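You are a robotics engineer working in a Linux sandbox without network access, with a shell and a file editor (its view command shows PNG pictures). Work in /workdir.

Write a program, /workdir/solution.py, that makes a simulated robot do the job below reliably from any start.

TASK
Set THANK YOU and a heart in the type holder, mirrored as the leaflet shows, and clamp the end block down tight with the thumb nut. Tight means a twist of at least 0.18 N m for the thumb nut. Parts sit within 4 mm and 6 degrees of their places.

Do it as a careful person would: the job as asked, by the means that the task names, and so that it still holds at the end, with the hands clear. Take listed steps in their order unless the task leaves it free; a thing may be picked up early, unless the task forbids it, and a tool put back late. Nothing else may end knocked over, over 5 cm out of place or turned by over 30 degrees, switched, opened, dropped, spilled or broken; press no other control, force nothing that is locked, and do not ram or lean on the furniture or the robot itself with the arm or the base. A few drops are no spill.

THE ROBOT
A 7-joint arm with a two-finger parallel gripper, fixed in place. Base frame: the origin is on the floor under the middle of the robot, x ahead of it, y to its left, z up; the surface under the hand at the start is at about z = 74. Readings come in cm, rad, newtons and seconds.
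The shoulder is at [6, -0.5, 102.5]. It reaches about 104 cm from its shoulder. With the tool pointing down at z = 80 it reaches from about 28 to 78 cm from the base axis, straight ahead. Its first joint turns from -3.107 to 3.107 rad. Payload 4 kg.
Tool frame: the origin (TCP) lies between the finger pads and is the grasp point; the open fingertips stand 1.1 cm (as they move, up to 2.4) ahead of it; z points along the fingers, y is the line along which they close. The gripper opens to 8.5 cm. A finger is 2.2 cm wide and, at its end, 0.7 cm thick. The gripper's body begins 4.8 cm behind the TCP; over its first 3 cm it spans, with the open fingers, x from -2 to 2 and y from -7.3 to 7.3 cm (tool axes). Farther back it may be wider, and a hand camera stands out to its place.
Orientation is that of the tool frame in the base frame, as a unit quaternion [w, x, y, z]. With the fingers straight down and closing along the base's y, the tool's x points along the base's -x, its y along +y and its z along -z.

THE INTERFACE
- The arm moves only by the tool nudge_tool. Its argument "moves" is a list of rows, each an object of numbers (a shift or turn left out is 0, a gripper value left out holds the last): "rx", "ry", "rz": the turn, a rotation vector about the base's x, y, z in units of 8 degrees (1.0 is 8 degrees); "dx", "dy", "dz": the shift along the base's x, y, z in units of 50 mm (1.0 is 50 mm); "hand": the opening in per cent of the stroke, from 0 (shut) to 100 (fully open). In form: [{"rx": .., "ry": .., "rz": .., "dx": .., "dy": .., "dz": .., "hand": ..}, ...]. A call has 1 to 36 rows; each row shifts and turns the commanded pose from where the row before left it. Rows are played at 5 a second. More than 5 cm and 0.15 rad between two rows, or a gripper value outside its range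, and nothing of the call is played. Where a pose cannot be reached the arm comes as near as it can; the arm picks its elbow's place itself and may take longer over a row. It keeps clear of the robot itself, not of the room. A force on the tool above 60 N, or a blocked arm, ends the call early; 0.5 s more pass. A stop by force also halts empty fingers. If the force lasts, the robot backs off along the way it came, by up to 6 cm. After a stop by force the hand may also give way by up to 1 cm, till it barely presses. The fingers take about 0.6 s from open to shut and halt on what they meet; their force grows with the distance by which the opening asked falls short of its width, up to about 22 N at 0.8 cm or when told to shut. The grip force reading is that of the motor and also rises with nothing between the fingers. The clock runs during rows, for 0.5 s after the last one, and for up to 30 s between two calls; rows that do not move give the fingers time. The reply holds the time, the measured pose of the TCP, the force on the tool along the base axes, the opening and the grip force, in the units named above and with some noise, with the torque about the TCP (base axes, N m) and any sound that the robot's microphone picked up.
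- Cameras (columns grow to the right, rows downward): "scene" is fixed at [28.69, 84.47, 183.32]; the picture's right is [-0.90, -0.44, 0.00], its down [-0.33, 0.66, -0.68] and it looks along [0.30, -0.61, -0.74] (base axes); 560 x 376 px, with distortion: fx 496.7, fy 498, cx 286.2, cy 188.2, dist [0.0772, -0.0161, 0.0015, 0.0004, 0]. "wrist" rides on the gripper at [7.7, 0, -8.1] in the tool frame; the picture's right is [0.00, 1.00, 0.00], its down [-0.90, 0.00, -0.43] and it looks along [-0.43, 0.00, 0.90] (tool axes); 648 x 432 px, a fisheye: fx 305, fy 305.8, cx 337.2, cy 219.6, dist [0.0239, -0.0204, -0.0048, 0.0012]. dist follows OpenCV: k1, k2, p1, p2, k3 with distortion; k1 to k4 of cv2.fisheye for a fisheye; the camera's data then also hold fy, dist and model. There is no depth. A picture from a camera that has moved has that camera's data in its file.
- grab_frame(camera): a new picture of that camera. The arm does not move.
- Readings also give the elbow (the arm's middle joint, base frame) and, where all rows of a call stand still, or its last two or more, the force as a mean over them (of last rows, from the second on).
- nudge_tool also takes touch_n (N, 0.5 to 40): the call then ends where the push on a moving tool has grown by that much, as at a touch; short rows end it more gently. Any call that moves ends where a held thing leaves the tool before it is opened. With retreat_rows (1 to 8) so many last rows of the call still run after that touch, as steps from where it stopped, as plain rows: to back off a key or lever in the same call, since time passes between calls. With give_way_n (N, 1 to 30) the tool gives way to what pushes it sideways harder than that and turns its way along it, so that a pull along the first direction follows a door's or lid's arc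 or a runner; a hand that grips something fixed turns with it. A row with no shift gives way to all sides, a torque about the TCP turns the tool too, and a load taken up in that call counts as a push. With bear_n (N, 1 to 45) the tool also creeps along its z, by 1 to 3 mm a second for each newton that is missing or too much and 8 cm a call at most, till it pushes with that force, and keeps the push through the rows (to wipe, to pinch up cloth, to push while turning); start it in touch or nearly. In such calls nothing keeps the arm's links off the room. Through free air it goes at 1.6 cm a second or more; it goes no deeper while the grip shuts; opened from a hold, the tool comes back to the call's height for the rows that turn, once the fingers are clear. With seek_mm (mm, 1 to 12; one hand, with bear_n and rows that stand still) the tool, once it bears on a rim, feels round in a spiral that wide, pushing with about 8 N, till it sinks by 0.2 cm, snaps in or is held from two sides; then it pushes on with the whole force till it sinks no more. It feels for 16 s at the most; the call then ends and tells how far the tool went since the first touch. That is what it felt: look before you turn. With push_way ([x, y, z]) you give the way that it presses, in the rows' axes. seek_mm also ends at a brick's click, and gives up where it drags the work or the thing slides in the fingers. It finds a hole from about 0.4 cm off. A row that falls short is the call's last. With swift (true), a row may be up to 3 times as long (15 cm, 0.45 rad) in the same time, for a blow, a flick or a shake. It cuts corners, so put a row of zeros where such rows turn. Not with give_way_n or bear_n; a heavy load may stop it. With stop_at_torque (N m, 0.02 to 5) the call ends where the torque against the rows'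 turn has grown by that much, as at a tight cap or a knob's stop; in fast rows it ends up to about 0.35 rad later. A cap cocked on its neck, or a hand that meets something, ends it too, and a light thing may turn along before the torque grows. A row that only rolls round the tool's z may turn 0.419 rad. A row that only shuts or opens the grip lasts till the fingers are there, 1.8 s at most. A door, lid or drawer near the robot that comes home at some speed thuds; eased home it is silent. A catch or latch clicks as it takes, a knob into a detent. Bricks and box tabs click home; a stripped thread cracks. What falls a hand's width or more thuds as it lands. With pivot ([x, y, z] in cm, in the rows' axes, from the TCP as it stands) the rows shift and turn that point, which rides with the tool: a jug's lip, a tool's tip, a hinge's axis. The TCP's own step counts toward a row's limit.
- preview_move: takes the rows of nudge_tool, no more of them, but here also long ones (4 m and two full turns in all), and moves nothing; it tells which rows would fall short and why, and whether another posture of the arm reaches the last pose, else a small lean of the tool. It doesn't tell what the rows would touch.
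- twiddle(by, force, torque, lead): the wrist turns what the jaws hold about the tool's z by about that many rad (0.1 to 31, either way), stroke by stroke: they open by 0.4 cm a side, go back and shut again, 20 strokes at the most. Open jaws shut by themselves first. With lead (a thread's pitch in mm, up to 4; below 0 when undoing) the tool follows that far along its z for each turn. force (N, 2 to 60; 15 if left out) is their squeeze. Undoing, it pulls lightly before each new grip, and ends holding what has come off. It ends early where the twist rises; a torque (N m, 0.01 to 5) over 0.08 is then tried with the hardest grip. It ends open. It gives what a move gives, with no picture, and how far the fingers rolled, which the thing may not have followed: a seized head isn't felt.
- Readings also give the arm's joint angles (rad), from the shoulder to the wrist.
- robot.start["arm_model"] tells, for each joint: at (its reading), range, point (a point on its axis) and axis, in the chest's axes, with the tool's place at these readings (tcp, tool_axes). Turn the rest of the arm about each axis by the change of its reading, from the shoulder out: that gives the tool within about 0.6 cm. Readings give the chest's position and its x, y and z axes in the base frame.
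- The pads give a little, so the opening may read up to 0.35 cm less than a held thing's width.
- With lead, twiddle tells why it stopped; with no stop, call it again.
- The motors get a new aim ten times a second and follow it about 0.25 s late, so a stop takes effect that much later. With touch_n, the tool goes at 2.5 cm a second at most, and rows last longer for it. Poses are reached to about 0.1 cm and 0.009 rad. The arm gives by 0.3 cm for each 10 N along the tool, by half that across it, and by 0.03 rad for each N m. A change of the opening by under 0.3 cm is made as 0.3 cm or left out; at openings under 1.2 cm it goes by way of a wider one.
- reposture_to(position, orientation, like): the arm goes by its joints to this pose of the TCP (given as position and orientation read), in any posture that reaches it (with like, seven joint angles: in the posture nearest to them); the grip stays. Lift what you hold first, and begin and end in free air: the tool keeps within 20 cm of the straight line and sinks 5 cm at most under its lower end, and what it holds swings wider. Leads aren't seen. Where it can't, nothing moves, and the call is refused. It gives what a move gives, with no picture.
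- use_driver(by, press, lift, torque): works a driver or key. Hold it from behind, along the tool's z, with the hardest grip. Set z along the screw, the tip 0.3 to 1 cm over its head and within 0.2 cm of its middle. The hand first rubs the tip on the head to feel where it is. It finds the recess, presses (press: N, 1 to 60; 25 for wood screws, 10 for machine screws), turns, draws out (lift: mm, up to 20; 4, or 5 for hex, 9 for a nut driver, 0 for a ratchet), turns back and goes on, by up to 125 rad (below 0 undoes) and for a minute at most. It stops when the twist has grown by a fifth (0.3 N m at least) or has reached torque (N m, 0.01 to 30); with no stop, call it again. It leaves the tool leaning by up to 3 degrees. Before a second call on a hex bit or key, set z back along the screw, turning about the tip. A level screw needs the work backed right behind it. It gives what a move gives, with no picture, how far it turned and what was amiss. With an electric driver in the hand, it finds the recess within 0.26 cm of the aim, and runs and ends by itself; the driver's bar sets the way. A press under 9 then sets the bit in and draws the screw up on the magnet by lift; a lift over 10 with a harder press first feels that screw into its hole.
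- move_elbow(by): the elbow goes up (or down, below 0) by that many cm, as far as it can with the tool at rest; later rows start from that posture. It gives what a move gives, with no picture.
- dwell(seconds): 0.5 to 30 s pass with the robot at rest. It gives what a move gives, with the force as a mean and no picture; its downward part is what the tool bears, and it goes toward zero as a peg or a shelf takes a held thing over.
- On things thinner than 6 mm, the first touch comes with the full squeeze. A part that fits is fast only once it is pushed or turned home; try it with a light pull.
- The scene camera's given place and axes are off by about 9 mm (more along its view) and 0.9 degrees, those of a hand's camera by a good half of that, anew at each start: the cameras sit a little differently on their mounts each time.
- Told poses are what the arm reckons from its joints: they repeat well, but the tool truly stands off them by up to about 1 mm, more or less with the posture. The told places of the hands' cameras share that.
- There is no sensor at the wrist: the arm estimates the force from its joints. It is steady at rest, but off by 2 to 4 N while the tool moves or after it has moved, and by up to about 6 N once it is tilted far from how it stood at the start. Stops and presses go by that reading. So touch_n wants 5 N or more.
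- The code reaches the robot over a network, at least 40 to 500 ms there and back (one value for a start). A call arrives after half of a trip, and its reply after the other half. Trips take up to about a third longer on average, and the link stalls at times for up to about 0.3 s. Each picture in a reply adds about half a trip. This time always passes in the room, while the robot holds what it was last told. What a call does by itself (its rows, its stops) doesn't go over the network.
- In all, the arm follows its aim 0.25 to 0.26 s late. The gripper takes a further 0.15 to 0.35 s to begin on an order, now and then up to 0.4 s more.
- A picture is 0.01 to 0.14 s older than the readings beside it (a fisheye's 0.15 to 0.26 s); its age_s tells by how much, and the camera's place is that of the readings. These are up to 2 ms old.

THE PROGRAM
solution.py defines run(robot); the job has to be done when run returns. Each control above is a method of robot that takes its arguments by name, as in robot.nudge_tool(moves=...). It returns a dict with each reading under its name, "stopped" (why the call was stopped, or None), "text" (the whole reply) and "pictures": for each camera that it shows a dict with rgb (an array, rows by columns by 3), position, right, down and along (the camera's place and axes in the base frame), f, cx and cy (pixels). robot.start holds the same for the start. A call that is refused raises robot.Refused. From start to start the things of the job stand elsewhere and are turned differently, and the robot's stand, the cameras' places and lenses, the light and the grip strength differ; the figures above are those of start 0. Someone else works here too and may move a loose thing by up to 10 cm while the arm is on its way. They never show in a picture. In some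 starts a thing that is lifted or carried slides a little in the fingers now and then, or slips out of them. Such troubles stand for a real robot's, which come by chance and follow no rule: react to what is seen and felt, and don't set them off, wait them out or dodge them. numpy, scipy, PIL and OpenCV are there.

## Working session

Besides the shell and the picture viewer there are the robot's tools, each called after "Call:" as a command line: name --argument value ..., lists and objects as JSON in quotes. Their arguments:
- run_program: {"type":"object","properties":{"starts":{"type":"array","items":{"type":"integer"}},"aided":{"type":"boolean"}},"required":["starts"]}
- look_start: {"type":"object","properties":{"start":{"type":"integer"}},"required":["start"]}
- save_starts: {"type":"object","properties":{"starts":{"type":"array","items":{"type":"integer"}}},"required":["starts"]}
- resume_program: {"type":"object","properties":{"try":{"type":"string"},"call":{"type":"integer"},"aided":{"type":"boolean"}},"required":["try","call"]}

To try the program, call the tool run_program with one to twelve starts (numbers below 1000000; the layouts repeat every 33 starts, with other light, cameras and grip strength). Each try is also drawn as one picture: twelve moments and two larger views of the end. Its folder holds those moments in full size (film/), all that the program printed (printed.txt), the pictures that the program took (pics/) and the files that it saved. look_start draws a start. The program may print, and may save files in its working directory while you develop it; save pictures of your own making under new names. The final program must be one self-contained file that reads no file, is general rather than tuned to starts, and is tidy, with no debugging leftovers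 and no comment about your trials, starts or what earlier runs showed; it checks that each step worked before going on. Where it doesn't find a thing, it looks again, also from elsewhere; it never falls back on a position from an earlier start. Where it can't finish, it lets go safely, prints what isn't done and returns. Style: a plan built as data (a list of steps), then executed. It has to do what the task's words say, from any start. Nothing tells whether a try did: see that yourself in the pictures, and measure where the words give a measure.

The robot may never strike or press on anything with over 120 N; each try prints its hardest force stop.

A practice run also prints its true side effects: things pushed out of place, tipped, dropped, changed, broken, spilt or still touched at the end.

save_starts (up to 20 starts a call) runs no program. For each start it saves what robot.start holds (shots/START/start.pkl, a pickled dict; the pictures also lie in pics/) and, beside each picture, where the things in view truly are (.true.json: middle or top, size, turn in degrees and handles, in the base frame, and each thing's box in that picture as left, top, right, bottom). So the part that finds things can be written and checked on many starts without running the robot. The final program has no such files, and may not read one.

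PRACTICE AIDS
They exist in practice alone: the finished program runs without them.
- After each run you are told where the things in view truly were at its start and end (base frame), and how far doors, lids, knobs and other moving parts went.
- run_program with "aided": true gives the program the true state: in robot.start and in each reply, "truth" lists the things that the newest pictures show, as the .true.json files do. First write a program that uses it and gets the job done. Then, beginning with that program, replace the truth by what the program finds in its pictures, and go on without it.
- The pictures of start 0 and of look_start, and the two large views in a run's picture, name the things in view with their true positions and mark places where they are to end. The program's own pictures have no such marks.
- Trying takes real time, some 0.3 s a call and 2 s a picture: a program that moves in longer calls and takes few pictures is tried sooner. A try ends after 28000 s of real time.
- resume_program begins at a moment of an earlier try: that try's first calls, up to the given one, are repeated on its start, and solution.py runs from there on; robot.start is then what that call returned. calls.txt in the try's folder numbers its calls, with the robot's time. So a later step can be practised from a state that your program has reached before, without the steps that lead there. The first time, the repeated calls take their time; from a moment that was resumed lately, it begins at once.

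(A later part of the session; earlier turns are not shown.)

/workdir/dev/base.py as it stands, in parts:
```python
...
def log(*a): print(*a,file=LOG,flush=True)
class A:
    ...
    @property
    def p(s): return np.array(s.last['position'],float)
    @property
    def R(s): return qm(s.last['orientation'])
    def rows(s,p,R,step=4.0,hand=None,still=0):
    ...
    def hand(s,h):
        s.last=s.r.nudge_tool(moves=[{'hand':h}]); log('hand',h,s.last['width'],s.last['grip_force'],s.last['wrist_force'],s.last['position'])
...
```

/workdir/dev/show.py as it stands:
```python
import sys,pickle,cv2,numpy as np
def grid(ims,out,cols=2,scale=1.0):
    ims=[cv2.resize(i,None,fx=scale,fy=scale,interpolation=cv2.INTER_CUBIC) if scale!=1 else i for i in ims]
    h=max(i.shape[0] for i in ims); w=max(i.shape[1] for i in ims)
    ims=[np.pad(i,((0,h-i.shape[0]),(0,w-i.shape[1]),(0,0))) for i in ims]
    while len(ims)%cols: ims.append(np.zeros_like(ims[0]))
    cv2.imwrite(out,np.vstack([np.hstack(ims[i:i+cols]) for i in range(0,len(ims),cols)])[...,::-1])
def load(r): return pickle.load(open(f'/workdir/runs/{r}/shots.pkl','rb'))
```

View /tmp/a.png

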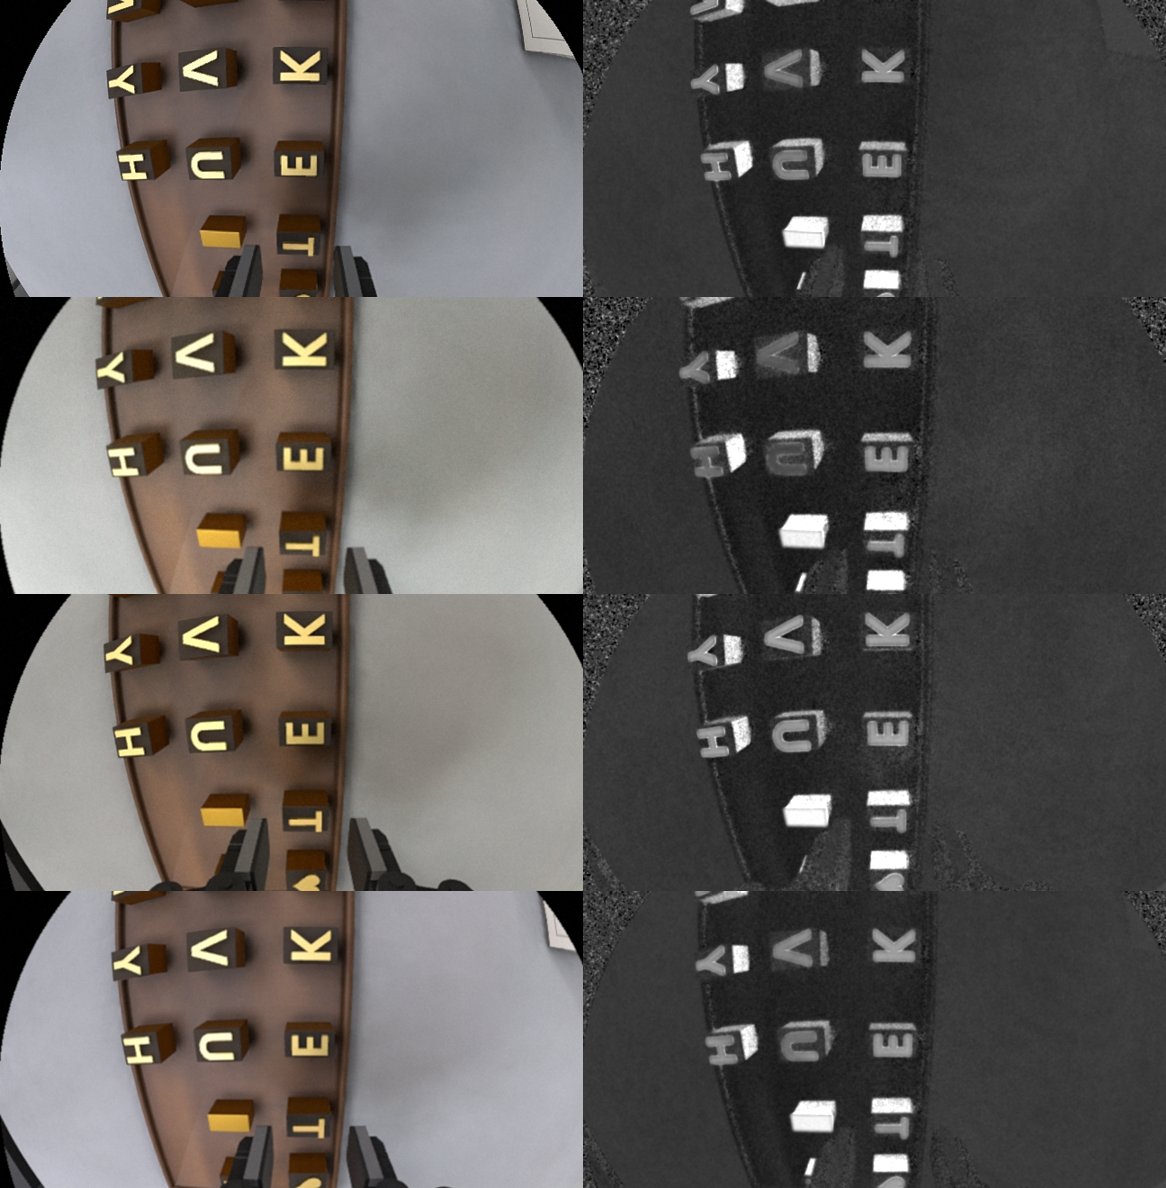

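```bash
cd /workdir; mkdir -p src; cat > src/a_head.py <<'EOF'
"""Sets THANK YOU and a heart in the type holder and clamps the end block with the thumb nut.

All things are found with the wrist camera, by fitting their known shapes to its pictures.
Lengths are in cm and angles in degrees. A frame is a 4x4 matrix. A hand pose is the array
(x, y, z of the fingertips, yaw, roll, tilt); a tilt above 0 brings the camera on top.
"""
import itertools

import cv2
import numpy as np
from scipy.optimize import least_squares
from scipy.spatial.transform import Rotation

LINE = ["T", "H", "A", "N", "K", "space", "Y", "O", "U", "heart"]      # from the red stop on
END, NUT = "end block", "thumb nut"

PLAN = [
    ("find the type case and calibrate the camera", "survey_case", ()),
    ("find the type holder", "survey_holder", ()),
    *[(f"set the {name} block", "place", (name,)) for name in LINE],
    ("check the line of type", "check", (LINE,)),
    ("put the end block over the stud", "place", (END,)),
    ("put the thumb nut on the stud", "place", (NUT,)),
    ("tighten the thumb nut", "tighten", ()),
    ("check the finished holder", "check", (LINE + [END, NUT],)),
]

# The robot.
SHOULDER = np.array([6.0, -0.5, 102.5])
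UPPER_ARM, FOREARM, WRIST_TO_TIP, TCP_TO_TIP = 42.1, 31.4, 33.35, 2.4
REACH = (33.0, 72.3)                    # comfortable distances from shoulder to wrist
STROKE = 8.5
CAMERA = np.array([7.7, 0.0, -10.5])    # from the fingertips, in the tool's axes
TABLE_GUESS = 74.0

# The holder's frame lies on the table under the red stop's inner face; the stud is toward -x.
FLOOR, RAIL_TOP, STUD_X, STUD_TOP = 1.2, 2.0, -19.45, 4.0
CASE_FLOOR = 0.5
WIDTHS = {"T": 1.5, "H": 1.8, "A": 2.0, "N": 1.8, "K": 1.7, "space": 1.1, "Y": 1.6, "O": 2.0,
          "U": 1.7, "heart": 2.2, "L": 1.2, "E": 1.3, "V": 1.9}
TYPE_DEPTH, TYPE_HEIGHT, RELIEF, SPACE_HEIGHT, TYPE_GAP = 2.4, 2.2, 0.1, 1.9, 0.012
END_SIZE, NUT_RADIUS, NUT_HEIGHT, HOLE_RADIUS = (3.4, 2.4, 1.6), 1.32, 1.6, 0.3
THREAD_TRAVEL = 0.6                     # from where the nut meets the thread to its seat
TIGHT, TWIST_AIM = 0.18, 0.26           # N m


class Failed(Exception):
    """A step of the plan can't be finished."""


class Missed(Exception):
    """One attempt at moving a part went wrong; the part has to be found again."""


EOF
cat > src/b_geo.py <<'EOF'
# ------------------------------------------------------------------------------------ geometry

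UP = np.array([0.0, 0.0, 1.0])
DOWN = np.diag([-1.0, 1.0, -1.0])
QUARTER_TURNS = Rotation.create_group("O").as_matrix().round()


def turn(axes, angles):
    return Rotation.from_euler(axes, angles, degrees=True).as_matrix()


def frame(origin=(0, 0, 0), axes=np.eye(3)):
    result = np.eye(4)
    result[:3, :3], result[:3, 3] = axes, origin
    return result


def apply(pose, points):
    return np.asarray(points, float) @ pose[:3, :3].T + pose[:3, 3]


def unit(vectors):
    return vectors / (np.linalg.norm(vectors, axis=-1, keepdims=True) + 1e-9)


def ramp(values, low, high):
    return np.clip((values - low) / (high - low), 0, 1)


def angle_between(a, b):
    return np.degrees(np.arccos(np.clip((np.trace(a[:3, :3].T @ b[:3, :3]) - 1) / 2, -1, 1)))


def heading(vector):
    return np.degrees(np.arctan2(vector[1], vector[0]))


def lifted(pose, height):
    """A hand pose moved straight up."""
    return pose + np.array([0, 0, height, 0, 0, 0])


def plane_grid(pose, half_x, half_y, step):
    """Points of a frame's xy plane, laid out like a picture taken from above."""
    x, y = np.meshgrid(np.arange(-half_x, half_x + step / 2, step), np.arange(half_y, -half_y - step / 2, -step))
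    return apply(pose, np.dstack([x, y, 0 * x]))


class Boxes:
    """A set of oriented boxes."""

    def __init__(self, centres, axes, halves):
        self.centres, self.axes, self.halves = centres, axes, halves

    @classmethod
    def spanning(cls, *spans):
        spans = np.array(spans, float).reshape(-1, 3, 2)
        return cls(spans.mean(2), np.tile(np.eye(3), (len(spans), 1, 1)), np.ptp(spans, axis=2) / 2)

    @classmethod
    def joined(cls, sets):
        return cls(*(np.concatenate([getattr(s, key) for s in sets]) for key in ("centres", "axes", "halves")))

    def at(self, pose):
        return Boxes(apply(pose, self.centres), pose[:3, :3] @ self.axes, self.halves)

    def corners(self):
        signs = np.array(list(itertools.product((-1, 1), repeat=3)))
        return self.centres[:, None] + np.einsum("bij,bcj->bci", self.axes, self.halves[:, None] * signs)

    def hide(self, eye, points):
        """Which points lie behind one of the boxes, seen from the eye."""
        start = np.einsum("bi,bij->bj", eye - self.centres, self.axes)[:, None]
        way = np.einsum("pi,bij->bpj", points - eye, self.axes) + 1e-9
        near, far = (-self.halves[:, None] - start) / way, (self.halves[:, None] - start) / way
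        enter, leave = np.minimum(near, far).max(2), np.maximum(near, far).min(2)
        return ((enter < leave) & (leave > 0) & (enter < 0.99)).any(0)

    def clearance(self, other, shifts=((0, 0, 0),)):
        """The least gap to the other boxes (below 0 where they overlap), for each shift of these."""
        mine, theirs = np.broadcast_arrays(self.axes.transpose(0, 2, 1)[:, None], other.axes.transpose(0, 2, 1))
        crossed = np.cross(mine[:, :, :, None], theirs[:, :, None]).reshape(*mine.shape[:2], 9, 3)
        crossed = np.where(np.linalg.norm(crossed, axis=3, keepdims=True) < 1e-3, mine[:, :, :1], crossed)
        lines = unit(np.concatenate([mine, theirs, crossed], 2))
        extent = (np.einsum("abli,ai->abl", abs(np.einsum("ablk,abik->abli", lines, mine)), self.halves)
                  + np.einsum("abli,bi->abl", abs(np.einsum("ablk,abik->abli", lines, theirs)), other.halves))
        apart = np.einsum("ablk,abk->abl", lines, other.centres - self.centres[:, None])
        return (abs(apart[..., None] - lines @ np.transpose(shifts)) - extent[..., None]).max(2).min((0, 1))


def hand_frame(pose):
    return frame(pose[:3], turn("ZXY", pose[3:]) @ DOWN)


def hand_pose(hand):
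    """The hand pose of a frame, with the yaw on the side that the last joint can turn through."""
    yaw, roll, tilt = Rotation.from_matrix(hand[:3, :3] @ DOWN).as_euler("ZXY", degrees=True)
    outward = heading(hand[:3, 3] - SHOULDER)
    return np.array([*hand[:3, 3], outward - (outward - yaw) % 360, roll, tilt])


def hand_boxes(opening, closing_to=None):
    """The hand in its own frame; with closing_to, the room that the fingers sweep as well."""
    inner, outer = (opening if closing_to is None else closing_to) / 2, opening / 2
    side = [((-1.1, 1.1), (inner, outer + 0.7), (-3.8, 0)),
            ((-1.4, 1.4), (outer, outer + 1.7), (-6.2, -2.0)),
            ((-2.0, 2.0), (outer, min(outer + 4.6, 7.3)), (-10.2, -4.9))]
    other_side = [(x, (-y[1], -y[0]), z) for x, y, z in side]
    body = [((-2.0, 2.0), (-4, 4), (-10.2, -7.2)), ((-4.6, 4.6), (-4.6, 4.6), (-WRIST_TO_TIP, -11)),
            ((4.6, 10.0), (-2.5, 2.5), (-15, -10.7))]
    return Boxes.spanning(*side, *other_side, *body)


def within_reach(pose):
    """Whether the arm, elbow up, holds the hand pose with room to spare in its joints."""
    pointing = hand_frame(pose)[:3, 2]
    to_wrist = pose[:3] - WRIST_TO_TIP * pointing - SHOULDER
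    distance, way = np.linalg.norm(to_wrist), unit(to_wrist)
    if not REACH[0] < distance < REACH[1] or not 25 < (heading(pose[:3] - SHOULDER) - pose[3]) % 360 < 335:
        return False
    along = (distance ** 2 + UPPER_ARM ** 2 - FOREARM ** 2) / (2 * distance)
    elbow = along * way + np.sqrt(UPPER_ARM ** 2 - along ** 2) * unit(UP - way[2] * way)
    return -0.38 < unit(to_wrist - elbow) @ pointing < 0.92


EOF
cat > src/c_shapes.py <<'EOF'
# -------------------------------------------------------------------------------------- shapes

BRASS, GOLD, DARK, RED, WOOD = range(5)     # colour classes
CREASE, CONTOUR, GLYPH = range(3)           # kinds of edge


def oval(a, b, start=0, end=360, count=24, y=0):
    angles = np.radians(np.linspace(start, end, count, endpoint=abs(end - start) < 360))
    return list(zip(a * np.cos(angles), y + b * np.sin(angles)))


def mirrored(half):
    return half + [(-x, y) for x, y in reversed(half) if x]


# The type faces as seen from above, in 0.1 mm, with the gold on the left of each outline.
GLYPHS = {
    "T": [mirrored([(18, -85), (18, 55), (62, 55), (62, 85)])],
    "H": [mirrored([(33, -15), (33, -85), (71, -85), (71, 85), (33, 85), (33, 15)])],
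    "A": [mirrored([(32, -53), (44, -85), (80, -85), (19, 85)]), [(0, 42), (22, -22), (-22, -22)]],
    "N": [[(-72, -85), (-36, -85), (35, 24), (35, -85), (72, -85), (72, 85), (36, 85), (-35, -24), (-35, 85),
           (-72, 85)]],
    "K": [[(-69, -85), (-25, -85), (32, -8), (32, -85), (69, -85), (69, 85), (32, 85), (32, 12), (-23, 85),
           (-66, 85), (0, 2)]],
    "Y": [mirrored([(18, -85), (18, -15), (73, 85), (35, 85), (0, 14)])],
    "O": [oval(84, 85), oval(47, 53, 360, 0)],
    "U": [oval(68, 62, 180, 360, 9, -23) + [(68, 85), (31, 85)] + oval(31, 31, 360, 180, 7, -22)
          + [(-31, 85), (-68, 85)]],
    "heart": [mirrored([(0, -83), (16, -60), (50, -30), (78, -2), (92, 26), (89, 52), (72, 74), (45, 82), (18, 72),
                        (0, 46)])],
    "L": [[(-45, -85), (45, -85), (45, 85), (9, 85), (9, -55), (-45, -55)]],
    "E": [[(-50, -85), (50, -85), (50, 85), (-50, 85), (-50, 55), (13, 55), (13, 15), (-43, 15), (-43, -15),
           (13, -15), (13, -55), (-50, -55)]],
    "V": [mirrored([(21, -85), (82, 85), (45, 85), (0, -44)])],
}


def on_glyph(name, points):
    """Which points of a block's top lie on its glyph."""
    mask = cv2.fillPoly(np.zeros((301, 301), np.uint8),
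                        [np.round(np.add(loop, 150)).astype(np.int32) for loop in GLYPHS[name]], 1)
    column, row = np.moveaxis(np.round(points[..., :2] * 100 + 150).astype(int), -1, 0)
    return mask[row, column] > 0


class Thing:
    """A rigid thing: its solid, samples of its edges and of its skin, and where it was last seen.

    A row of edges holds a point, the edge's direction, the two faces' normals and the kind of edge.
    A row of skin holds a point, its normal, the area that it stands for and its colour class.
    """

    def __init__(self, name, *spans):
        self.name, self.solid, self.pose = name, Boxes.spanning(*spans), None
        self.edges, self.skin = np.zeros((0, 13)), np.zeros((0, 8))
        self.symmetries = [np.eye(3)]

    def add_edge(self, start, end, normal, other_normal, kind=CREASE, step=0.2):
        way = np.subtract(end, start)
        count = max(1, round(np.linalg.norm(way) / step))
        rows = [[*(start + way * (i + 0.5) / count), *unit(way), *normal, *other_normal, kind] for i in range(count)]
        self.edges = np.vstack([self.edges, rows])

    def add_loop(self, outline, z, kind=CREASE, facing=UP, walled=False, step=0.2):
        for a, b in zip(outline, outline[1:] + outline[:1]):
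            wall = unit(np.array([b[1] - a[1], a[0] - b[0], 0])) if walled else facing
            self.add_edge(np.array([*a, z]), np.array([*b, z]), facing, wall, kind, step)

    def add_prism(self, outline, half_height, colour, kind):
        """The edges and the skin of an upright prism round the origin."""
        corners = np.array([[x, y, 0] for x, y in outline])
        sides = np.roll(corners, -1, 0) - corners
        normals = unit(np.cross(sides, UP))
        for corner, side, normal, before in zip(corners, sides, normals, np.roll(normals, 1, 0)):
            self.add_edge(corner - half_height * UP, corner + half_height * UP, normal, before, kind)
            shares = (0.5,) if kind == CONTOUR else (0.12, 0.5, 0.88)
            area = np.linalg.norm(side) * 2 * half_height / (3 * len(shares))
            self.add_skin([corner + side * share + height * half_height * UP
                           for share in shares for height in (-0.75, 0, 0.75)], normal, area, colour)
        for sign, step in ((1, 0.27), (-1, 0.5)):
            self.add_loop(outline, sign * half_height, facing=sign * UP, walled=True)
            points = plane_grid(frame(sign * half_height * UP), 6 * step, 6 * step, step).reshape(-1, 3)
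            inside = (((points[:, None] - corners) * normals).sum(2) < -0.08).all(1)
            self.add_skin(points[inside], sign * UP, step ** 2, colour)

    def add_skin(self, points, normal, area, colour):
        self.skin = np.vstack([self.skin, [[*point, *normal, area, colour] for point in points]])

    @property
    def centre(self):
        return self.pose[:3, 3]

    @property
    def half(self):
        return self.solid.halves[0]

    def boxes(self):
        return self.solid.at(self.pose)


def rectangle(xs, ys):
    return [(xs[0], ys[0]), (xs[1], ys[0]), (xs[1], ys[1]), (xs[0], ys[1])]


def make_part(name):
    """A loose part, with its frame in the middle of its body."""
    size = {END: END_SIZE, NUT: (2 * NUT_RADIUS, 2 * NUT_RADIUS, NUT_HEIGHT)}.get(name) or (
        WIDTHS[name], TYPE_DEPTH, TYPE_HEIGHT if name in GLYPHS else SPACE_HEIGHT)
    spans = [(-length / 2, length / 2) for length in size]
    part, top = Thing(name, spans), size[2] / 2
    part.colour = BRASS if name in WIDTHS else DARK
    if name == NUT:
        part.add_prism(oval(NUT_RADIUS, NUT_RADIUS), top, DARK, CONTOUR)
    else:
        part.add_prism(rectangle(*spans[:2]), top, part.colour, CREASE)
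    if name in GLYPHS:
        for loop in GLYPHS[name]:
            part.add_loop([(x / 100, y / 100) for x, y in loop], top + RELIEF, GLYPH, step=0.12)
        face = part.skin[:, 5] > 0.5
        part.skin[face, 7] = np.where(on_glyph(name, part.skin[face]), GOLD, DARK)
    elif name != "space":
        for sign in (1, -1):
            part.add_loop(oval(HOLE_RADIUS, HOLE_RADIUS, count=16), sign * top, facing=sign * UP)
    spins = 24 if name == NUT else 2 if name in ("H", "N", "O", "space", END) else 1
    flips = (0,) if name in GLYPHS else (0, 180)
    part.symmetries = [turn("zx", [360 * i / spins, flip]) for flip in flips for i in range(spins)]
    return part


def make_holder():
    plate = ((-22.55, 1.95), (-3.2, 3.2), (0, FLOOR))
    rails = [((-21.15, 0), ys, (FLOOR, RAIL_TOP)) for ys in ((1.33, 2.1), (-2.1, -1.33))]
    stop = ((0, 1.4), (-2.1, 2.1), (FLOOR, 2.5))
    stud = ((STUD_X - 0.25, STUD_X + 0.25), (-0.25, 0.25), (FLOOR, STUD_TOP))
    holder = Thing("type holder", plate, *rails, stop, stud)
    for xs, ys, zs in (plate, *rails, stop):
        holder.add_loop(rectangle(xs, ys), zs[1], step=0.3)
    return holder


def make_case():
    xs, ys, rim = (-12.5, 12.5), (-6.75, 6.75), (0, 0.9)
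    return Thing("type case", (xs, ys, (0, CASE_FLOOR)), (xs, (-6.75, -6.3), rim), (xs, (6.3, 6.75), rim),
                 ((-12.5, -12.05), ys, rim), ((12.05, 12.5), ys, rim))


EOF
cat > src/d_vision.py <<'EOF'
# -------------------------------------------------------------------------------------- vision

def table_tint(rgb):
    """The colour of the table, which fills most of a picture taken from high up."""
    colour = np.median(rgb[20:240:3, 150:520:3].reshape(-1, 3), axis=0)
    return colour / colour.mean()


class View:
    """One picture of the wrist camera, with its colours sorted into classes."""

    def __init__(self, picture, mount, tint, hand):
        self.focal = np.array([picture["f"], picture["fy"]])
        self.middle, self.lens = np.array([picture["cx"], picture["cy"]]), np.array(picture["dist"])
        axes = np.transpose([picture[key] for key in ("right", "down", "along")])
        self.told = frame(picture["position"], Rotation.from_matrix(axes).as_matrix())
        self.hand = hand
        self.remount(mount)
        self.sort_colours(picture["rgb"] / tint)

    def remount(self, mount):
        """Corrects the camera's told place by a shift and a turn in its own axes."""
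        true = self.told @ frame(mount[:3], Rotation.from_rotvec(mount[3:6], degrees=True).as_matrix())
        self.eye, self.axes = true[:3, 3], true[:3, :3]

    def sort_colours(self, rgb):
        rgb = cv2.GaussianBlur(rgb.astype(np.float32), (0, 0), 0.7)
        sample = rgb[10:250:4, 60:600:4].reshape(-1, 3)
        grey = np.ptp(sample, axis=1) < 0.15 * sample.max(1)
        rgb /= np.percentile(sample[grey] if grey.sum() > 100 else sample, 65)
        red, green, blue = np.log(rgb + 0.06).transpose(2, 0, 1)
        light, warm, yellow = rgb.mean(2), red - blue, 2 * green - red - blue
        brass = ramp(yellow, 0.12, 0.32) * ramp(warm, 0.25, 0.5)
        gold = ramp(light, 0.45, 0.7) * ramp(yellow, 0.03, 0.12) * ramp(warm, 0.1, 0.22)
        dark = ramp(light, 0.58, 0.42) * ramp(abs(warm), 0.5, 0.3)
        wood = ramp(warm, 0.25, 0.45) * ramp(abs(yellow + 0.05), 0.35, 0.2)
        self.classes = np.dstack([brass, gold, dark, ramp(-yellow, 0.4, 0.7) * ramp(warm, 0.4, 0.7), wood])
        self.light = light
        self.channels = np.dstack([np.sqrt(rgb / 3), 0.15 * brass]).astype(np.float32)
        rows, columns = np.indices(light.shape)
        self.lit = np.hypot(columns - self.middle[0], rows - self.middle[1]) < 1.0 * self.focal[0]
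        self.lit[:3], self.lit[-3:], self.lit[:, :3], self.lit[:, -3:] = False, False, False, False

    def project(self, points):
        local = (points - self.eye) @ self.axes
        radius = np.hypot(local[..., 0], local[..., 1]) + 1e-9
        angle = np.minimum(np.arctan2(radius, local[..., 2]), 1.4)
        bent = angle * np.polyval([*self.lens[::-1], 1], angle ** 2)
        return local[..., :2] * (bent / radius)[..., None] * self.focal + self.middle

    def read(self, image, pixels):
        """An image's values at the nearest pixels."""
        column, row = np.moveaxis(np.rint(pixels).astype(int), -1, 0)
        return image[row.clip(0, image.shape[0] - 1), column.clip(0, image.shape[1] - 1)]

    def sample(self, image, pixels):
        """An image's interpolated values at a two-dimensional array of pixels."""
        return cv2.remap(image.astype(np.float32, copy=False), pixels.astype(np.float32), None, cv2.INTER_LINEAR)

    def uncovered(self, things=()):
        """The pixels that show neither the hand nor one of the things."""
        mask = np.zeros(self.lit.shape, np.uint8)
        for boxes, margin in [(self.hand, 0.3)] + [(thing.boxes(), 0.1) for thing in things]:
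            for corners in Boxes(boxes.centres, boxes.axes, boxes.halves + margin).corners():
                points = np.concatenate([corners[:, None] * share + corners * (1 - share) for share in (0.25, 0.5)])
                points = points.reshape(-1, 3)
                points = points[unit(points - self.eye) @ self.axes[:, 2] > 0.2]
                if len(points):
                    cv2.fillConvexPoly(mask, cv2.convexHull(np.rint(self.project(points)).astype(np.int32)), 1)
        return self.lit & (mask == 0)


def find_edges(thing, pose, view, blockers, span):
    """Looks for a thing's visible edges up to span pixels beside where the pose puts them.

    Gives the edges' rows, their normals in the picture, their offsets along these, and their strengths.
    """
    edges, points = thing.edges, apply(pose, thing.edges[:, :3])
    sight = unit(view.eye - points) @ pose[:3, :3]
    first, second = (edges[:, 6:9] * sight).sum(1), (edges[:, 9:12] * sight).sum(1)
    pixels = view.project(points)
    along = view.project(apply(pose, edges[:, :3] + 0.02 * edges[:, 3:6])) - pixels
    seen = np.where(edges[:, 12] == CONTOUR, first * second < 0, np.maximum(first, second) > 0.15)
    seen &= view.read(view.lit, pixels) & (abs((edges[:, 3:6] * sight).sum(1)) < 0.96)
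    seen &= ~Boxes.joined([view.hand, blockers]).hide(view.eye, points)
    normals = unit(along[seen, ::-1] * [1, -1])
    if not seen.any():
        return edges[seen], normals, np.zeros(0), np.zeros(0)
    steps = np.arange(-span - 1, span + 1.1, 0.5)
    profiles = view.sample(view.channels, pixels[seen, None] + steps[:, None] * normals[:, None])
    slopes = profiles[:, 2:] - profiles[:, :-2]
    slopes = np.where(edges[seen, 12:] == GLYPH, slopes[..., :3].sum(2).clip(0) / 3 ** 0.5,
                      np.linalg.norm(slopes, axis=2))
    before, here, after = slopes[:, :-2], slopes[:, 1:-1], slopes[:, 2:]
    merit = np.where((here >= before) & (here > after), here, 0) * np.exp(-(steps[2:-2] / span) ** 2)
    best = np.arange(len(merit)), merit.argmax(1)
    between = (before - after)[best] / np.minimum((before - 2 * here + after)[best], -1e-9) / 4
    strength = np.where(merit[best] > 0, ramp(here[best], 0.006, 0.04), 0)
    return edges[seen], normals, steps[2:-2][best[1]] + between.clip(-0.5, 0.5), strength


def fit_edges(thing, start, views, blockers, spread, axes=np.eye(3), spans=(6, 4, 3, 2, 2)):
    """Moves a thing from the start pose till its edges lie on those in the pictures.

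    spread tells how far it may be off, along and round the axes. Gives the pose and the share of edges found.
    """
    def moved(change):
        change = change * spread
        spin = Rotation.from_rotvec(axes @ change[3:], degrees=True).as_matrix()
        return frame(start[:3, 3] + axes @ change[:3], spin @ start[:3, :3])

    change, support = np.zeros(6), 0.0
    for span in spans:
        poses = [moved(change)] + [moved(change + 0.01 * step) for step in np.eye(6)]
        slopes, offsets, strengths = [], [], []
        for view in views:
            edges, normals, offset, strength = find_edges(thing, poses[0], view, blockers, span)
            across = np.array([(view.project(apply(pose, edges[:, :3])) * normals).sum(1) for pose in poses])
            slopes.append((across[1:] - across[0]).T / 0.01)
            offsets.append(offset)
            strengths.append(strength)
        slopes, offsets, strengths = map(np.concatenate, (slopes, offsets, strengths))
        if len(offsets) < 15:
            return start, 0.0
        step = np.zeros(6)
        for _ in range(5):
            weights = 0.4 * strengths / (1 + ((offsets - slopes @ step) / (0.3 * span)) ** 2)
            step = np.linalg.solve(slopes.T * weights @ slopes + np.eye(6), slopes.T @ (weights * offsets) - change)
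        change = change + step
        support = np.mean(ramp(strengths, 0, 0.5) * ramp(abs(offsets - slopes @ step), 1.5, 0.7))
    return moved(change), support


class Evidence:
    """What some views show of a part's colours, where neither the hand nor another part explains it."""

    def __init__(self, part, views, others):
        self.part, self.views, self.maps = part, views, []
        for view in views:
            classes = view.classes[..., :3].copy()
            own = classes[..., :2].max(2) if part.colour == BRASS else classes[..., DARK]
            known = view.uncovered(others)[..., None]
            self.maps.append(np.dstack([2 * classes - 1, own, np.ones_like(own)]) * known)

    def likeness(self, poses):
        """For each pose: 1 if the part's colours fill its outline and end there, down to -1 if they are absent."""
        skin, edges = self.part.skin, self.part.edges[self.part.edges[:, 12] != GLYPH][::3]
        halo = edges[:, :3] + 0.3 * unit(edges[:, 6:9] + edges[:, 9:12])
        turns, centres = poses[:, :3, :3], poses[:, :3, 3]
        points = np.vstack([skin[:, :3], halo]) @ turns.transpose(0, 2, 1) + centres[:, None]
        total, shown = 0, 0
        for view, image in zip(self.views, self.maps):
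            sight = np.einsum("pi,pij->pj", unit(view.eye - centres), turns)
            area = (sight @ skin[:, 3:6].T).clip(0) * skin[:, 6]
            area /= area.sum(1, keepdims=True)
            rim = (sight @ edges[:, 6:9].T) * (sight @ edges[:, 9:12].T) < 0
            values = view.read(image, view.project(points))
            total += (area * values[:, np.arange(len(skin)), skin[:, 7].astype(int)]).sum(1)
            total -= (rim * values[:, len(skin):, 3]).sum(1) / rim.sum(1).clip(1)
            shown += (area * values[:, :len(skin), 4]).sum(1)
        return total / np.maximum(shown, 0.6 * len(self.views))

    def spots(self, grid, step, count):
        """The points of a level grid where the views agree best on a patch of the part's size and colour."""
        votes = sum(view.read(image[..., 3:], view.project(grid)) for view, image in zip(self.views, self.maps))
        agreed = (votes[..., 0] / np.maximum(votes[..., 1], min(2, len(self.views)))).astype(np.float32) ** 2
        blob = cv2.GaussianBlur(agreed, (0, 0), 0.6 / step) - 1.5 * cv2.GaussianBlur(agreed, (0, 0), 3 / step)
        peaks = np.argwhere((blob == cv2.dilate(blob, np.ones((round(3 / step),) * 2))) & (blob > 0.08))
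        return [grid[tuple(peak)] for peak in sorted(peaks, key=lambda peak: -blob[tuple(peak)])[:count]]

    def climb(self, poses, scales, keep, random):
        """Improves each pose by random trials of shrinking size; gives the best ones first."""
        poses = poses[np.argsort(-self.likeness(poses))[:keep]]
        for scale in scales:
            trials = np.repeat(poses[:, None], 16, 1)
            spins = Rotation.from_rotvec(random.normal(0, 0.6 * scale, (len(poses) * 15, 3))).as_matrix()
            trials[:, 1:, :3, :3] = spins.reshape(-1, 15, 3, 3) @ trials[:, 1:, :3, :3]
            trials[:, 1:, :3, 3] += random.normal(0, scale, (len(poses), 15, 3))
            scores = self.likeness(trials.reshape(-1, 4, 4)).reshape(-1, 16)
            poses = trials[np.arange(len(poses)), scores.argmax(1)]
        return poses[np.argsort(-self.likeness(poses))]

    def best_pose(self, spot, blockers, random):
        """The part's pose near a spot, however it lies, with its likeness and its share of edges found."""
        count = 2000
        poses = np.tile(np.eye(4), (count, 1, 1))
        poses[:, :3, 3] = spot + random.normal(0, 0.6, (count, 3))
        lean = Rotation.from_rotvec(random.normal(0, 0.4, (count, 3)) * (random.random((count, 1)) < 0.5))
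        poses[:, :3, :3] = (lean.as_matrix() @ turn("z", random.uniform(0, 360, (count, 1)))
                            @ QUARTER_TURNS[random.integers(24, size=count)])
        poses = self.climb(poses, (0.3, 0.3, 0.2, 0.2, 0.12, 0.12), 24, random)
        poses = np.array([pose @ frame(axes=quarter) for pose in poses[:3] for quarter in QUARTER_TURNS])
        poses = self.climb(poses, (0.15, 0.1, 0.1, 0.06, 0.06, 0.04), 24, random)
        fits = [fit_edges(self.part, pose, self.views, blockers, [0.3] * 3 + [10] * 3, spans=(4, 3, 2, 2))
                for pose in poses[:10]]
        scores = self.likeness(np.array([pose for pose, _ in fits]))
        best = np.argmax(scores + [support for _, support in fits])
        return fits[best][0], scores[best], fits[best][1]


def read_type(view, top):
    """Reads the glyphs that stand upright in the frame top, at its height: name -> (middle, score)."""
    step = 0.06
    grid = plane_grid(top, 15, 9, step)
    pixels = view.project(grid)
    picture = view.sample(view.light, pixels)
    free = view.read(view.uncovered(), pixels) & (unit(view.eye - grid)[..., 2] > 0.65)
    golden = cv2.blur(view.sample(view.classes[..., GOLD], pixels), (25, 25)) > 0.08
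    usable, maps = cv2.erode((free * 1).astype(np.uint8), np.ones((33, 33))) & golden, {}
    for name in GLYPHS:
        face = plane_grid(frame(), step * (WIDTHS[name] / 2 // step), 18 * step, step)
        template = cv2.GaussianBlur(on_glyph(name, face).astype(np.float32), (0, 0), 1.0)
        margins = [(length // 2,) * 2 for length in template.shape]
        maps[name] = np.pad(cv2.matchTemplate(picture, template, cv2.TM_CCOEFF_NORMED), margins) * usable
    found = {}
    while maps:
        name = max(maps, key=lambda key: maps[key].max())
        scores = maps.pop(name)
        if scores.max() < 0.75:
            break
        found[name] = grid[np.unravel_index(scores.argmax(), scores.shape)], scores.max()
        taken = np.linalg.norm(grid - found[name][0], axis=2) < 1.6
        for other in maps.values():
            other[taken] = 0
    return found


def patches(views, colour, grid, step, size):
    """Level rectangles of one colour that the views agree on, the nearest to the size first, as frames."""
    votes = np.zeros(grid.shape[:2] + (2,))
    for view in views:
        free = view.uncovered()
        votes += view.read(np.dstack([view.classes[..., colour] * free, free]), view.project(grid))
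    mask = (votes[..., 0] > 0.5 * np.maximum(votes[..., 1], 1)).astype(np.uint8)
    mask = cv2.morphologyEx(mask, cv2.MORPH_CLOSE, np.ones((1 + 2 * round(min(size) / 8 / step),) * 2))
    found = []
    for contour in cv2.findContours(mask, cv2.RETR_EXTERNAL, cv2.CHAIN_APPROX_NONE)[0]:
        points = grid[contour[:, 0, 1], contour[:, 0, 0]]
        middle, sides, yaw = cv2.minAreaRect(points[:, :2].astype(np.float32))
        if (sides[0] > sides[1]) != (size[0] > size[1]):
            sides, yaw = sides[::-1], yaw + 90
        misfit = abs(np.log((np.array(sides) + step) / size)).sum()
        if misfit < 1.0:
            found.append((misfit, frame([*middle, points[0, 2]], turn("z", yaw))))
    return [pose for _, pose in sorted(found, key=lambda entry: entry[0])]


def channel_yaw(views, stop):
    """The holder's yaw: the way from the red stop in which the views show the sharpest parallel lines."""
    strip = plane_grid(frame([-11, 0, 0]), 8, 3.6, 0.1)[:, ::4]

    def sharpness(yaw):
        grid, total = apply(frame(stop, turn("z", yaw)), strip), 0
        for view, mask in zip(views, masks):
            pixels = view.project(grid)
            free = view.read(mask, pixels)
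            steps = np.diff(view.sample(view.light, pixels), axis=0).clip(-0.04, 0.04) * (free[1:] & free[:-1])
            total += abs(steps.sum(1)).sum()
        return total

    masks = [view.uncovered() for view in views]
    rough = max(np.arange(0, 360, 1.0), key=sharpness)
    return max(rough + np.arange(-1, 1.01, 0.1), key=sharpness)


def adjust_mount(sightings, mount, height):
    """The camera's mount, and the height of the glyphs, that best explain (view, name, pixel) sightings.

    The sightings also carry a first guess of each glyph's place. Gives the places too, and the misfit in pixels.
    """
    places = {name: place[:2] for _, name, _, place in sightings}
    names, views = list(places), list(dict.fromkeys(view for view, *_ in sightings))
    groups = [(view, [names.index(s[1]) for s in sightings if s[0] is view],
               np.array([s[2] for s in sightings if s[0] is view])) for view in views]

    def misfit(values):
        points = np.c_[values[7:].reshape(-1, 2), np.full(len(names), values[6])]
        errors = []
        for view, indices, pixels in groups:
            view.remount(values)
            errors.append((view.project(points[indices]) - pixels).ravel())
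        return np.concatenate(errors + [0.3 * values[:6], [values[6] - height]])

    result = least_squares(misfit, np.r_[mount, height, np.ravel(list(places.values()))], loss="soft_l1", f_scale=0.5)
    error = np.median(abs(misfit(result.x)))
    return result.x[:6], result.x[6], dict(zip(names, result.x[7:].reshape(-1, 2))), error


EOF
cat > dev/lib.py <<'EOF'
import sys,glob,json,pickle; sys.path.insert(0,'/workdir/dev')
from show import grid,load
exec(''.join(open(f).read() for f in sorted(glob.glob('/workdir/src/[a-y]_*.py'))))
def qm(q): return Rotation.from_quat([q[1],q[2],q[3],q[0]]).as_matrix()
def mkview(p,mount,tint):
    r=p['reading']; R=qm(r['orientation']); H=frame(np.array(r['position'])+2.4*R[:,2],R)
    v=View(p,mount,tint,hand_boxes(r['width']).at(H)); v.rgb=p['rgb']; v.H=H; return v
def short(n):
    if n.startswith('letter'): return n.split()[1].upper()
    return {'heart type block':'heart','blank space block':'space'}.get(n,n)
def truth(st):
    T={}
    for f in ('wrist','scene'): T.update({short(t['name']):t for t in json.load(open(f'/workdir/shots/{st}/pics/000_{f}.true.json'))['things']})
    return T
NONE=Boxes.spanning(((0,1),(0,1),(0,1)))
def draw(v,items,scale=2,crop=None,blockers=NONE):
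    im=cv2.resize(v.rgb,None,fx=scale,fy=scale,interpolation=cv2.INTER_CUBIC)
    for th,pose,col in items:
        e,n,o,s=find_edges(th,pose,v,blockers,2)
        for uv in v.project(apply(pose,e[:,:3])): cv2.circle(im,tuple(np.rint(((uv+0.5)*scale-0.5)*8).astype(int)),6,col,-1,cv2.LINE_AA,3)
    if crop is not None:
        c=np.rint(v.project(crop[0])*scale).astype(int); h=crop[1]*scale; im=np.pad(im,((h,h),(h,h),(0,0)))[max(c[1],0):max(c[1],0)+2*h,max(c[0],0):max(c[0],0)+2*h]
    return im
EOF
cat > /tmp/t1.py <<'EOF'
exec(open('/workdir/dev/lib.py').read())
import time
for st in (0,6):
    L=load(f'005_start{st}'); T=truth(st); tint=table_tint(L[5]['rgb'])
    V=[mkview(p,np.zeros(6),tint) for p in L if p['tag']=='case']
    c=T['type case']; t0=time.time()
    print(patches(V[:1],WOOD,plane_grid(frame([65,10,74.7]),30,45,0.25),0.25,(25,13.5))[0][:2].round(2),c['centre'],c['yaw'])
    top=frame([*c['centre'][:2],76.8],turn('z',c['yaw']))
    print({k:round(float(s),2) for k,(p,s) in read_type(V[0],top).items()}); print({k:round(float(s),2) for k,(p,s) in read_type(V[0],top@frame(axes=turn('z',180))).items()})
    S=[(v,n,v.project(p),p) for v in V for n,(p,s) in read_type(v,top).items() if np.linalg.norm(p[:2]-T[n]['centre'][:2])<2.5]
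    m,h,pl,e=adjust_mount(S,np.zeros(6),76.8); print(len(S),m.round(2),round(h,3),round(e,2),time.time()-t0)
    parts={n:make_part(n) for n in GLYPHS}
    S2=[]
    for v,n,_,_ in S:
        p=parts[n]; pose,sup=fit_edges(p,frame([*pl[n],h-1.2],top[:3,:3]),[v],NONE,[.3,.3,0,0,0,3]); q=apply(pose,[0,0,1.2])
        S2.append((v,n,v.project(q),q))
    m,h,pl,e=adjust_mount(S2,m,76.8); print(len(S),m.round(2),round(h,3),round(e,2),time.time()-t0)
    for n,p in parts.items():
        p.pose,sup=fit_edges(p,frame([*pl[n],h-1.2],top[:3,:3]),V,NONE,[.3,.3,0,0,0,3]); print(n,(p.centre-T[n]['centre']).round(2),round(heading(p.pose[:,0])-T[n]['yaw'],1),round(sup,2),Evidence(p,V[:4],[]).likeness(p.pose[None]).round(2),end='; ')
    pickle.dump(m,open(f'/tmp/m{st}.pkl','wb'))
    if st==0:
        v=V[6]; a=draw(v,[(p,p.pose,(0,255,255)) for p in parts.values()]); u=cv2.resize(v.uncovered().astype(np.uint8),None,fx=2,fy=2)[...,None]; a=np.where(u,a,a//2+np.array([0,60,0],np.uint8))
        grid([a],'/tmp/a.png',1)
EOF
python /tmp/t1.py
```

```text
[[ -0.39  -0.92   0.    67.44]
 [  0.92  -0.39   0.   -16.48]] [67.2, -16.2, 74.4] -68.0
{'heart': 0.99, 'L': 0.98, 'U': 0.98, 'T': 0.97, 'V': 0.97, 'A': 0.97, 'H': 0.96, 'E': 0.95}
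{'H': 0.96, 'L': 0.93, 'A': 0.89, 'V': 0.89, 'T': 0.88}
85 [-0.06  0.04 -0.26 -0.39  0.03  0.57] 76.761 0.21 1.2301394939422607
85 [-0.06  0.04 -0.26 -0.39  0.03  0.56] 76.761 0.0 1.5674667358398438
T [ 0.1   0.02 -0.14] -0.0 0.0 [0.]; H [ 0.11  0.07 -0.14] -0.0 0.0 [-0.13]; A [ 0.09 -0.02 -0.14] -0.0 0.0 [0.08]; N [ 0.12 -0.04 -0.14] -0.0 0.0 [-0.03]; K [ 0.07  0.05 -0.14] -0.0 0.0 [0.04]; Y [ 0.06  0.02 -0.14] -0.0 0.0 [-0.01]; O [ 0.04 -0.   -0.14] -0.0 0.0 [0.16]; U [ 0.08 -0.04 -0.14] -0.0 0.0 [0.13]; heart [ 0.09 -0.01 -0.14] -0.0 0.0 [0.26]; L [ 0.1  -0.02 -0.14] -0.0 0.0 [0.21]; E [ 0.04 -0.01 -0.14] -0.0 0.0 [-0.25]; V [ 0.04  0.02 -0.14] -0.0 0.0 [0.08]; [[  0.44  -0.9    0.    58.27]
 [  0.9    0.44   0.   -10.04]] [58.0, -9.5, 74.4] -115.0
{'T': 0.99, 'L': 0.98, 'heart': 0.98, 'V': 0.97, 'U': 0.97, 'E': 0.96, 'A': 0.96, 'H': 0.94}
{'H': 0.94, 'L': 0.94, 'T': 0.89, 'A': 0.88, 'V': 0.87}Traceback (most recent call last):
  File "/tmp/t1.py", line 10, in <module>
    S=[(v,n,v.project(p),p) for v in V for n,(p,s) in read_type(v,top).items() if np.linalg.norm(p[:2]-T[n]['centre'][:2])<2.5]
                                                                                                       ~^^^
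KeyError: 'L'
```

View /tmp/a.png

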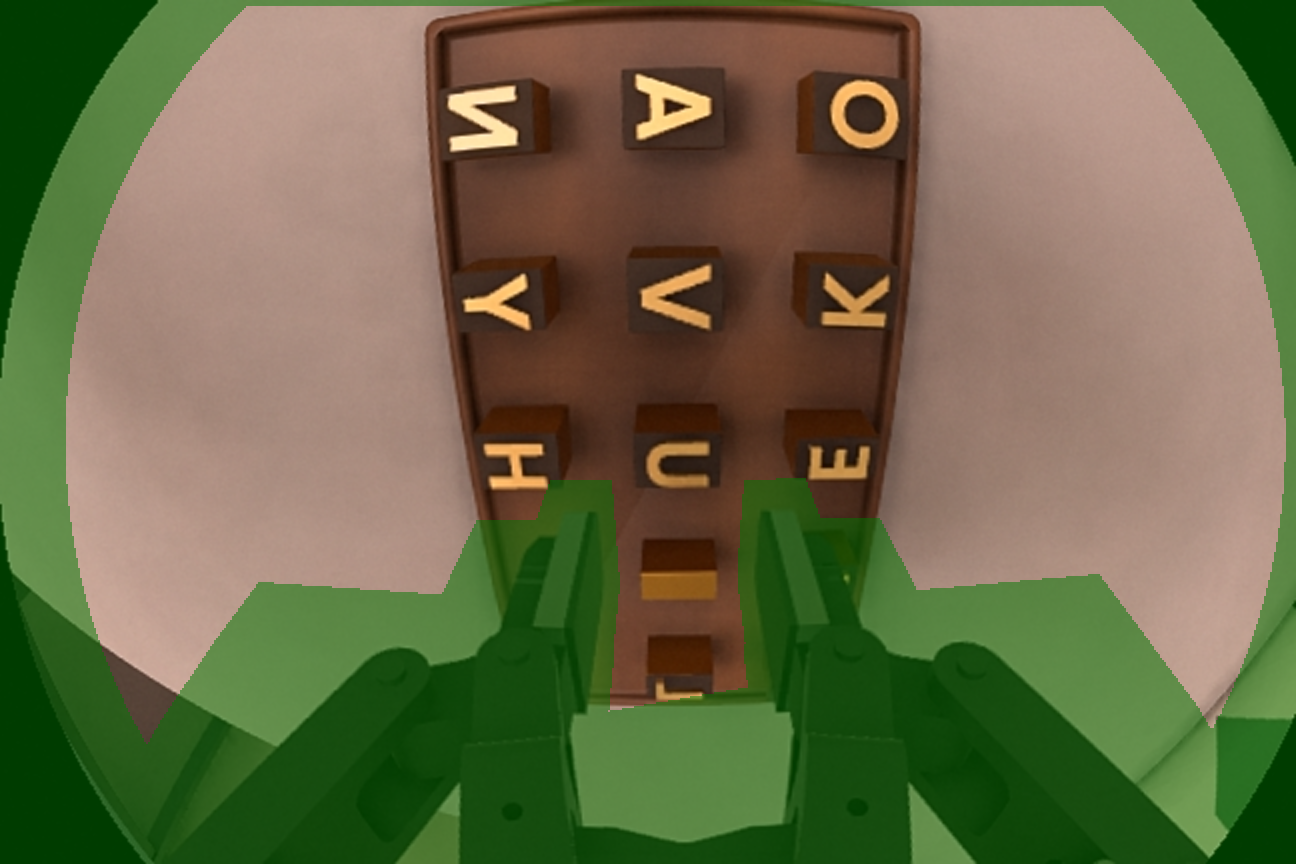

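```bash
cd /workdir; python - <<'EOF'
import re
s=open('src/b_geo.py').read()
old=s[s.index('def hand_boxes'):s.index('def within_reach')]
new='''def gripper_boxes(opening, closing_to=None):
    """The gripper in the hand's frame; with closing_to, the room that the fingers sweep as well."""
    inner, outer = (opening if closing_to is None else closing_to) / 2, opening / 2
    side = [((-1.1, 1.1), (inner, outer + 0.7), (-3.8, 0)),
            ((-1.4, 1.4), (outer, outer + 1.6), (-6.2, -2.2)),
            ((-1.9, 1.9), (outer, min(outer + 4.6, 7.3)), (-10.2, -5.4))]
    other_side = [(x, (-y[1], -y[0]), z) for x, y, z in side]
    return Boxes.spanning(*side, *other_side, ((-2.0, 2.0), (-4, 4), (-10.2, -7.2)))


def hand_boxes(opening, closing_to=None):
    """The gripper with the wrist and the camera behind it."""
    behind = Boxes.spanning(((-4.6, 4.6), (-4.6, 4.6), (-WRIST_TO_TIP, -10.2)), ((4.6, 10), (-2.5, 2.5), (-15, -9.5)))
    return Boxes.joined([gripper_boxes(opening, closing_to), behind])


'''
open('src/b_geo.py','w').write(s.replace(old,new))
s=open('src/d_vision.py').read()
s=s.replace("< 1.0 * self.focal[0]","< 1.04 * self.focal[0]")
open('src/d_vision.py','w').write(s)
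s=open('dev/lib.py').read().replace("hand_boxes(r","gripper_boxes(r"); open('dev/lib.py','w').write(s)
s=open('/tmp/t1.py').read().replace("if np.linalg.norm(p[:2]-T[n]","if n in T and np.linalg.norm(p[:2]-T[n]").replace("parts={n:make_part(n) for n in GLYPHS}","parts={n:make_part(n) for n in GLYPHS if n in T}"); open('/tmp/t1.py','w').write(s)
EOF
python /tmp/t1.py
```

```text
[[ -0.39  -0.92   0.    67.44]
 [  0.92  -0.39   0.   -16.48]] [67.2, -16.2, 74.4] -68.0
{'heart': 0.99, 'L': 0.98, 'U': 0.98, 'T': 0.97, 'V': 0.97, 'A': 0.97, 'H': 0.96, 'E': 0.95}
{'H': 0.96, 'L': 0.93, 'A': 0.89, 'V': 0.89, 'T': 0.88}
86 [-0.06  0.03 -0.26 -0.41  0.02  0.55] 76.76 0.22 1.2394638061523438
86 [-0.06  0.07 -0.25 -0.32  0.03  0.46] 76.775 0.17 1.911238431930542
T [ 0.11  0.03 -0.12] 0.6 0.79 [-0.01]; H [ 0.14  0.05 -0.12] 0.3 0.74 [-0.09]; A [ 0.08 -0.04 -0.12] 0.4 0.81 [0.08]; N [ 0.12 -0.07 -0.12] 0.4 0.78 [-0.]; K [ 0.09  0.04 -0.12] 0.7 0.78 [0.05]; Y [ 0.07 -0.01 -0.12] 0.4 0.72 [0.03]; O [ 0.03 -0.02 -0.12] 0.1 0.85 [0.23]; U [ 0.09 -0.04 -0.12] 0.2 0.77 [0.11]; heart [ 0.07  0.   -0.12] 0.7 0.74 [0.24]; L [ 0.11 -0.02 -0.12] 0.6 0.75 [0.15]; E [ 0.05 -0.01 -0.12] 0.4 0.78 [-0.26]; V [ 0.03  0.01 -0.12] 0.4 0.79 [0.09]; [[  0.44  -0.9    0.    58.27]
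 [  0.9    0.44   0.   -10.04]] [58.0, -9.5, 74.4] -115.0
{'T': 0.99, 'L': 0.98, 'heart': 0.98, 'V': 0.97, 'U': 0.97, 'E': 0.96, 'A': 0.96, 'H': 0.94}
{'H': 0.94, 'L': 0.94, 'T': 0.89, 'A': 0.88, 'V': 0.87}
80 [-0.06  0.18  0.79  0.04  1.1  -0.22] 76.791 0.24 1.196660041809082
80 [-0.09  0.21  0.77  0.13  1.16 -0.11] 76.8 0.2 1.8084077835083008
T [-0.03 -0.09 -0.1 ] -0.4 0.73 [0.15]; H [-0.04 -0.09 -0.1 ] -0.7 0.68 [-0.04]; A [-0.05 -0.05 -0.1 ] -0.1 0.72 [0.23]; N [ 0.01 -0.13 -0.1 ] -0.4 0.77 [-0.07]; K [-0.07 -0.11 -0.1 ] -0.5 0.72 [0.17]; Y [ 0.02 -0.04 -0.1 ] -0.6 0.64 [-0.02]; O [ 0.01 -0.08 -0.1 ] -0.7 0.76 [0.26]; U [ 0.01 -0.02 -0.1 ] -0.7 0.73 [0.18]; heart [ 0.02 -0.04 -0.1 ] -0.2 0.65 [0.31]; E [-0.05 -0.05 -0.1 ] -0.4 0.72 [-0.09]; V [-0.03 -0.08 -0.1 ] -0.5 0.73 [0.23]; 
```

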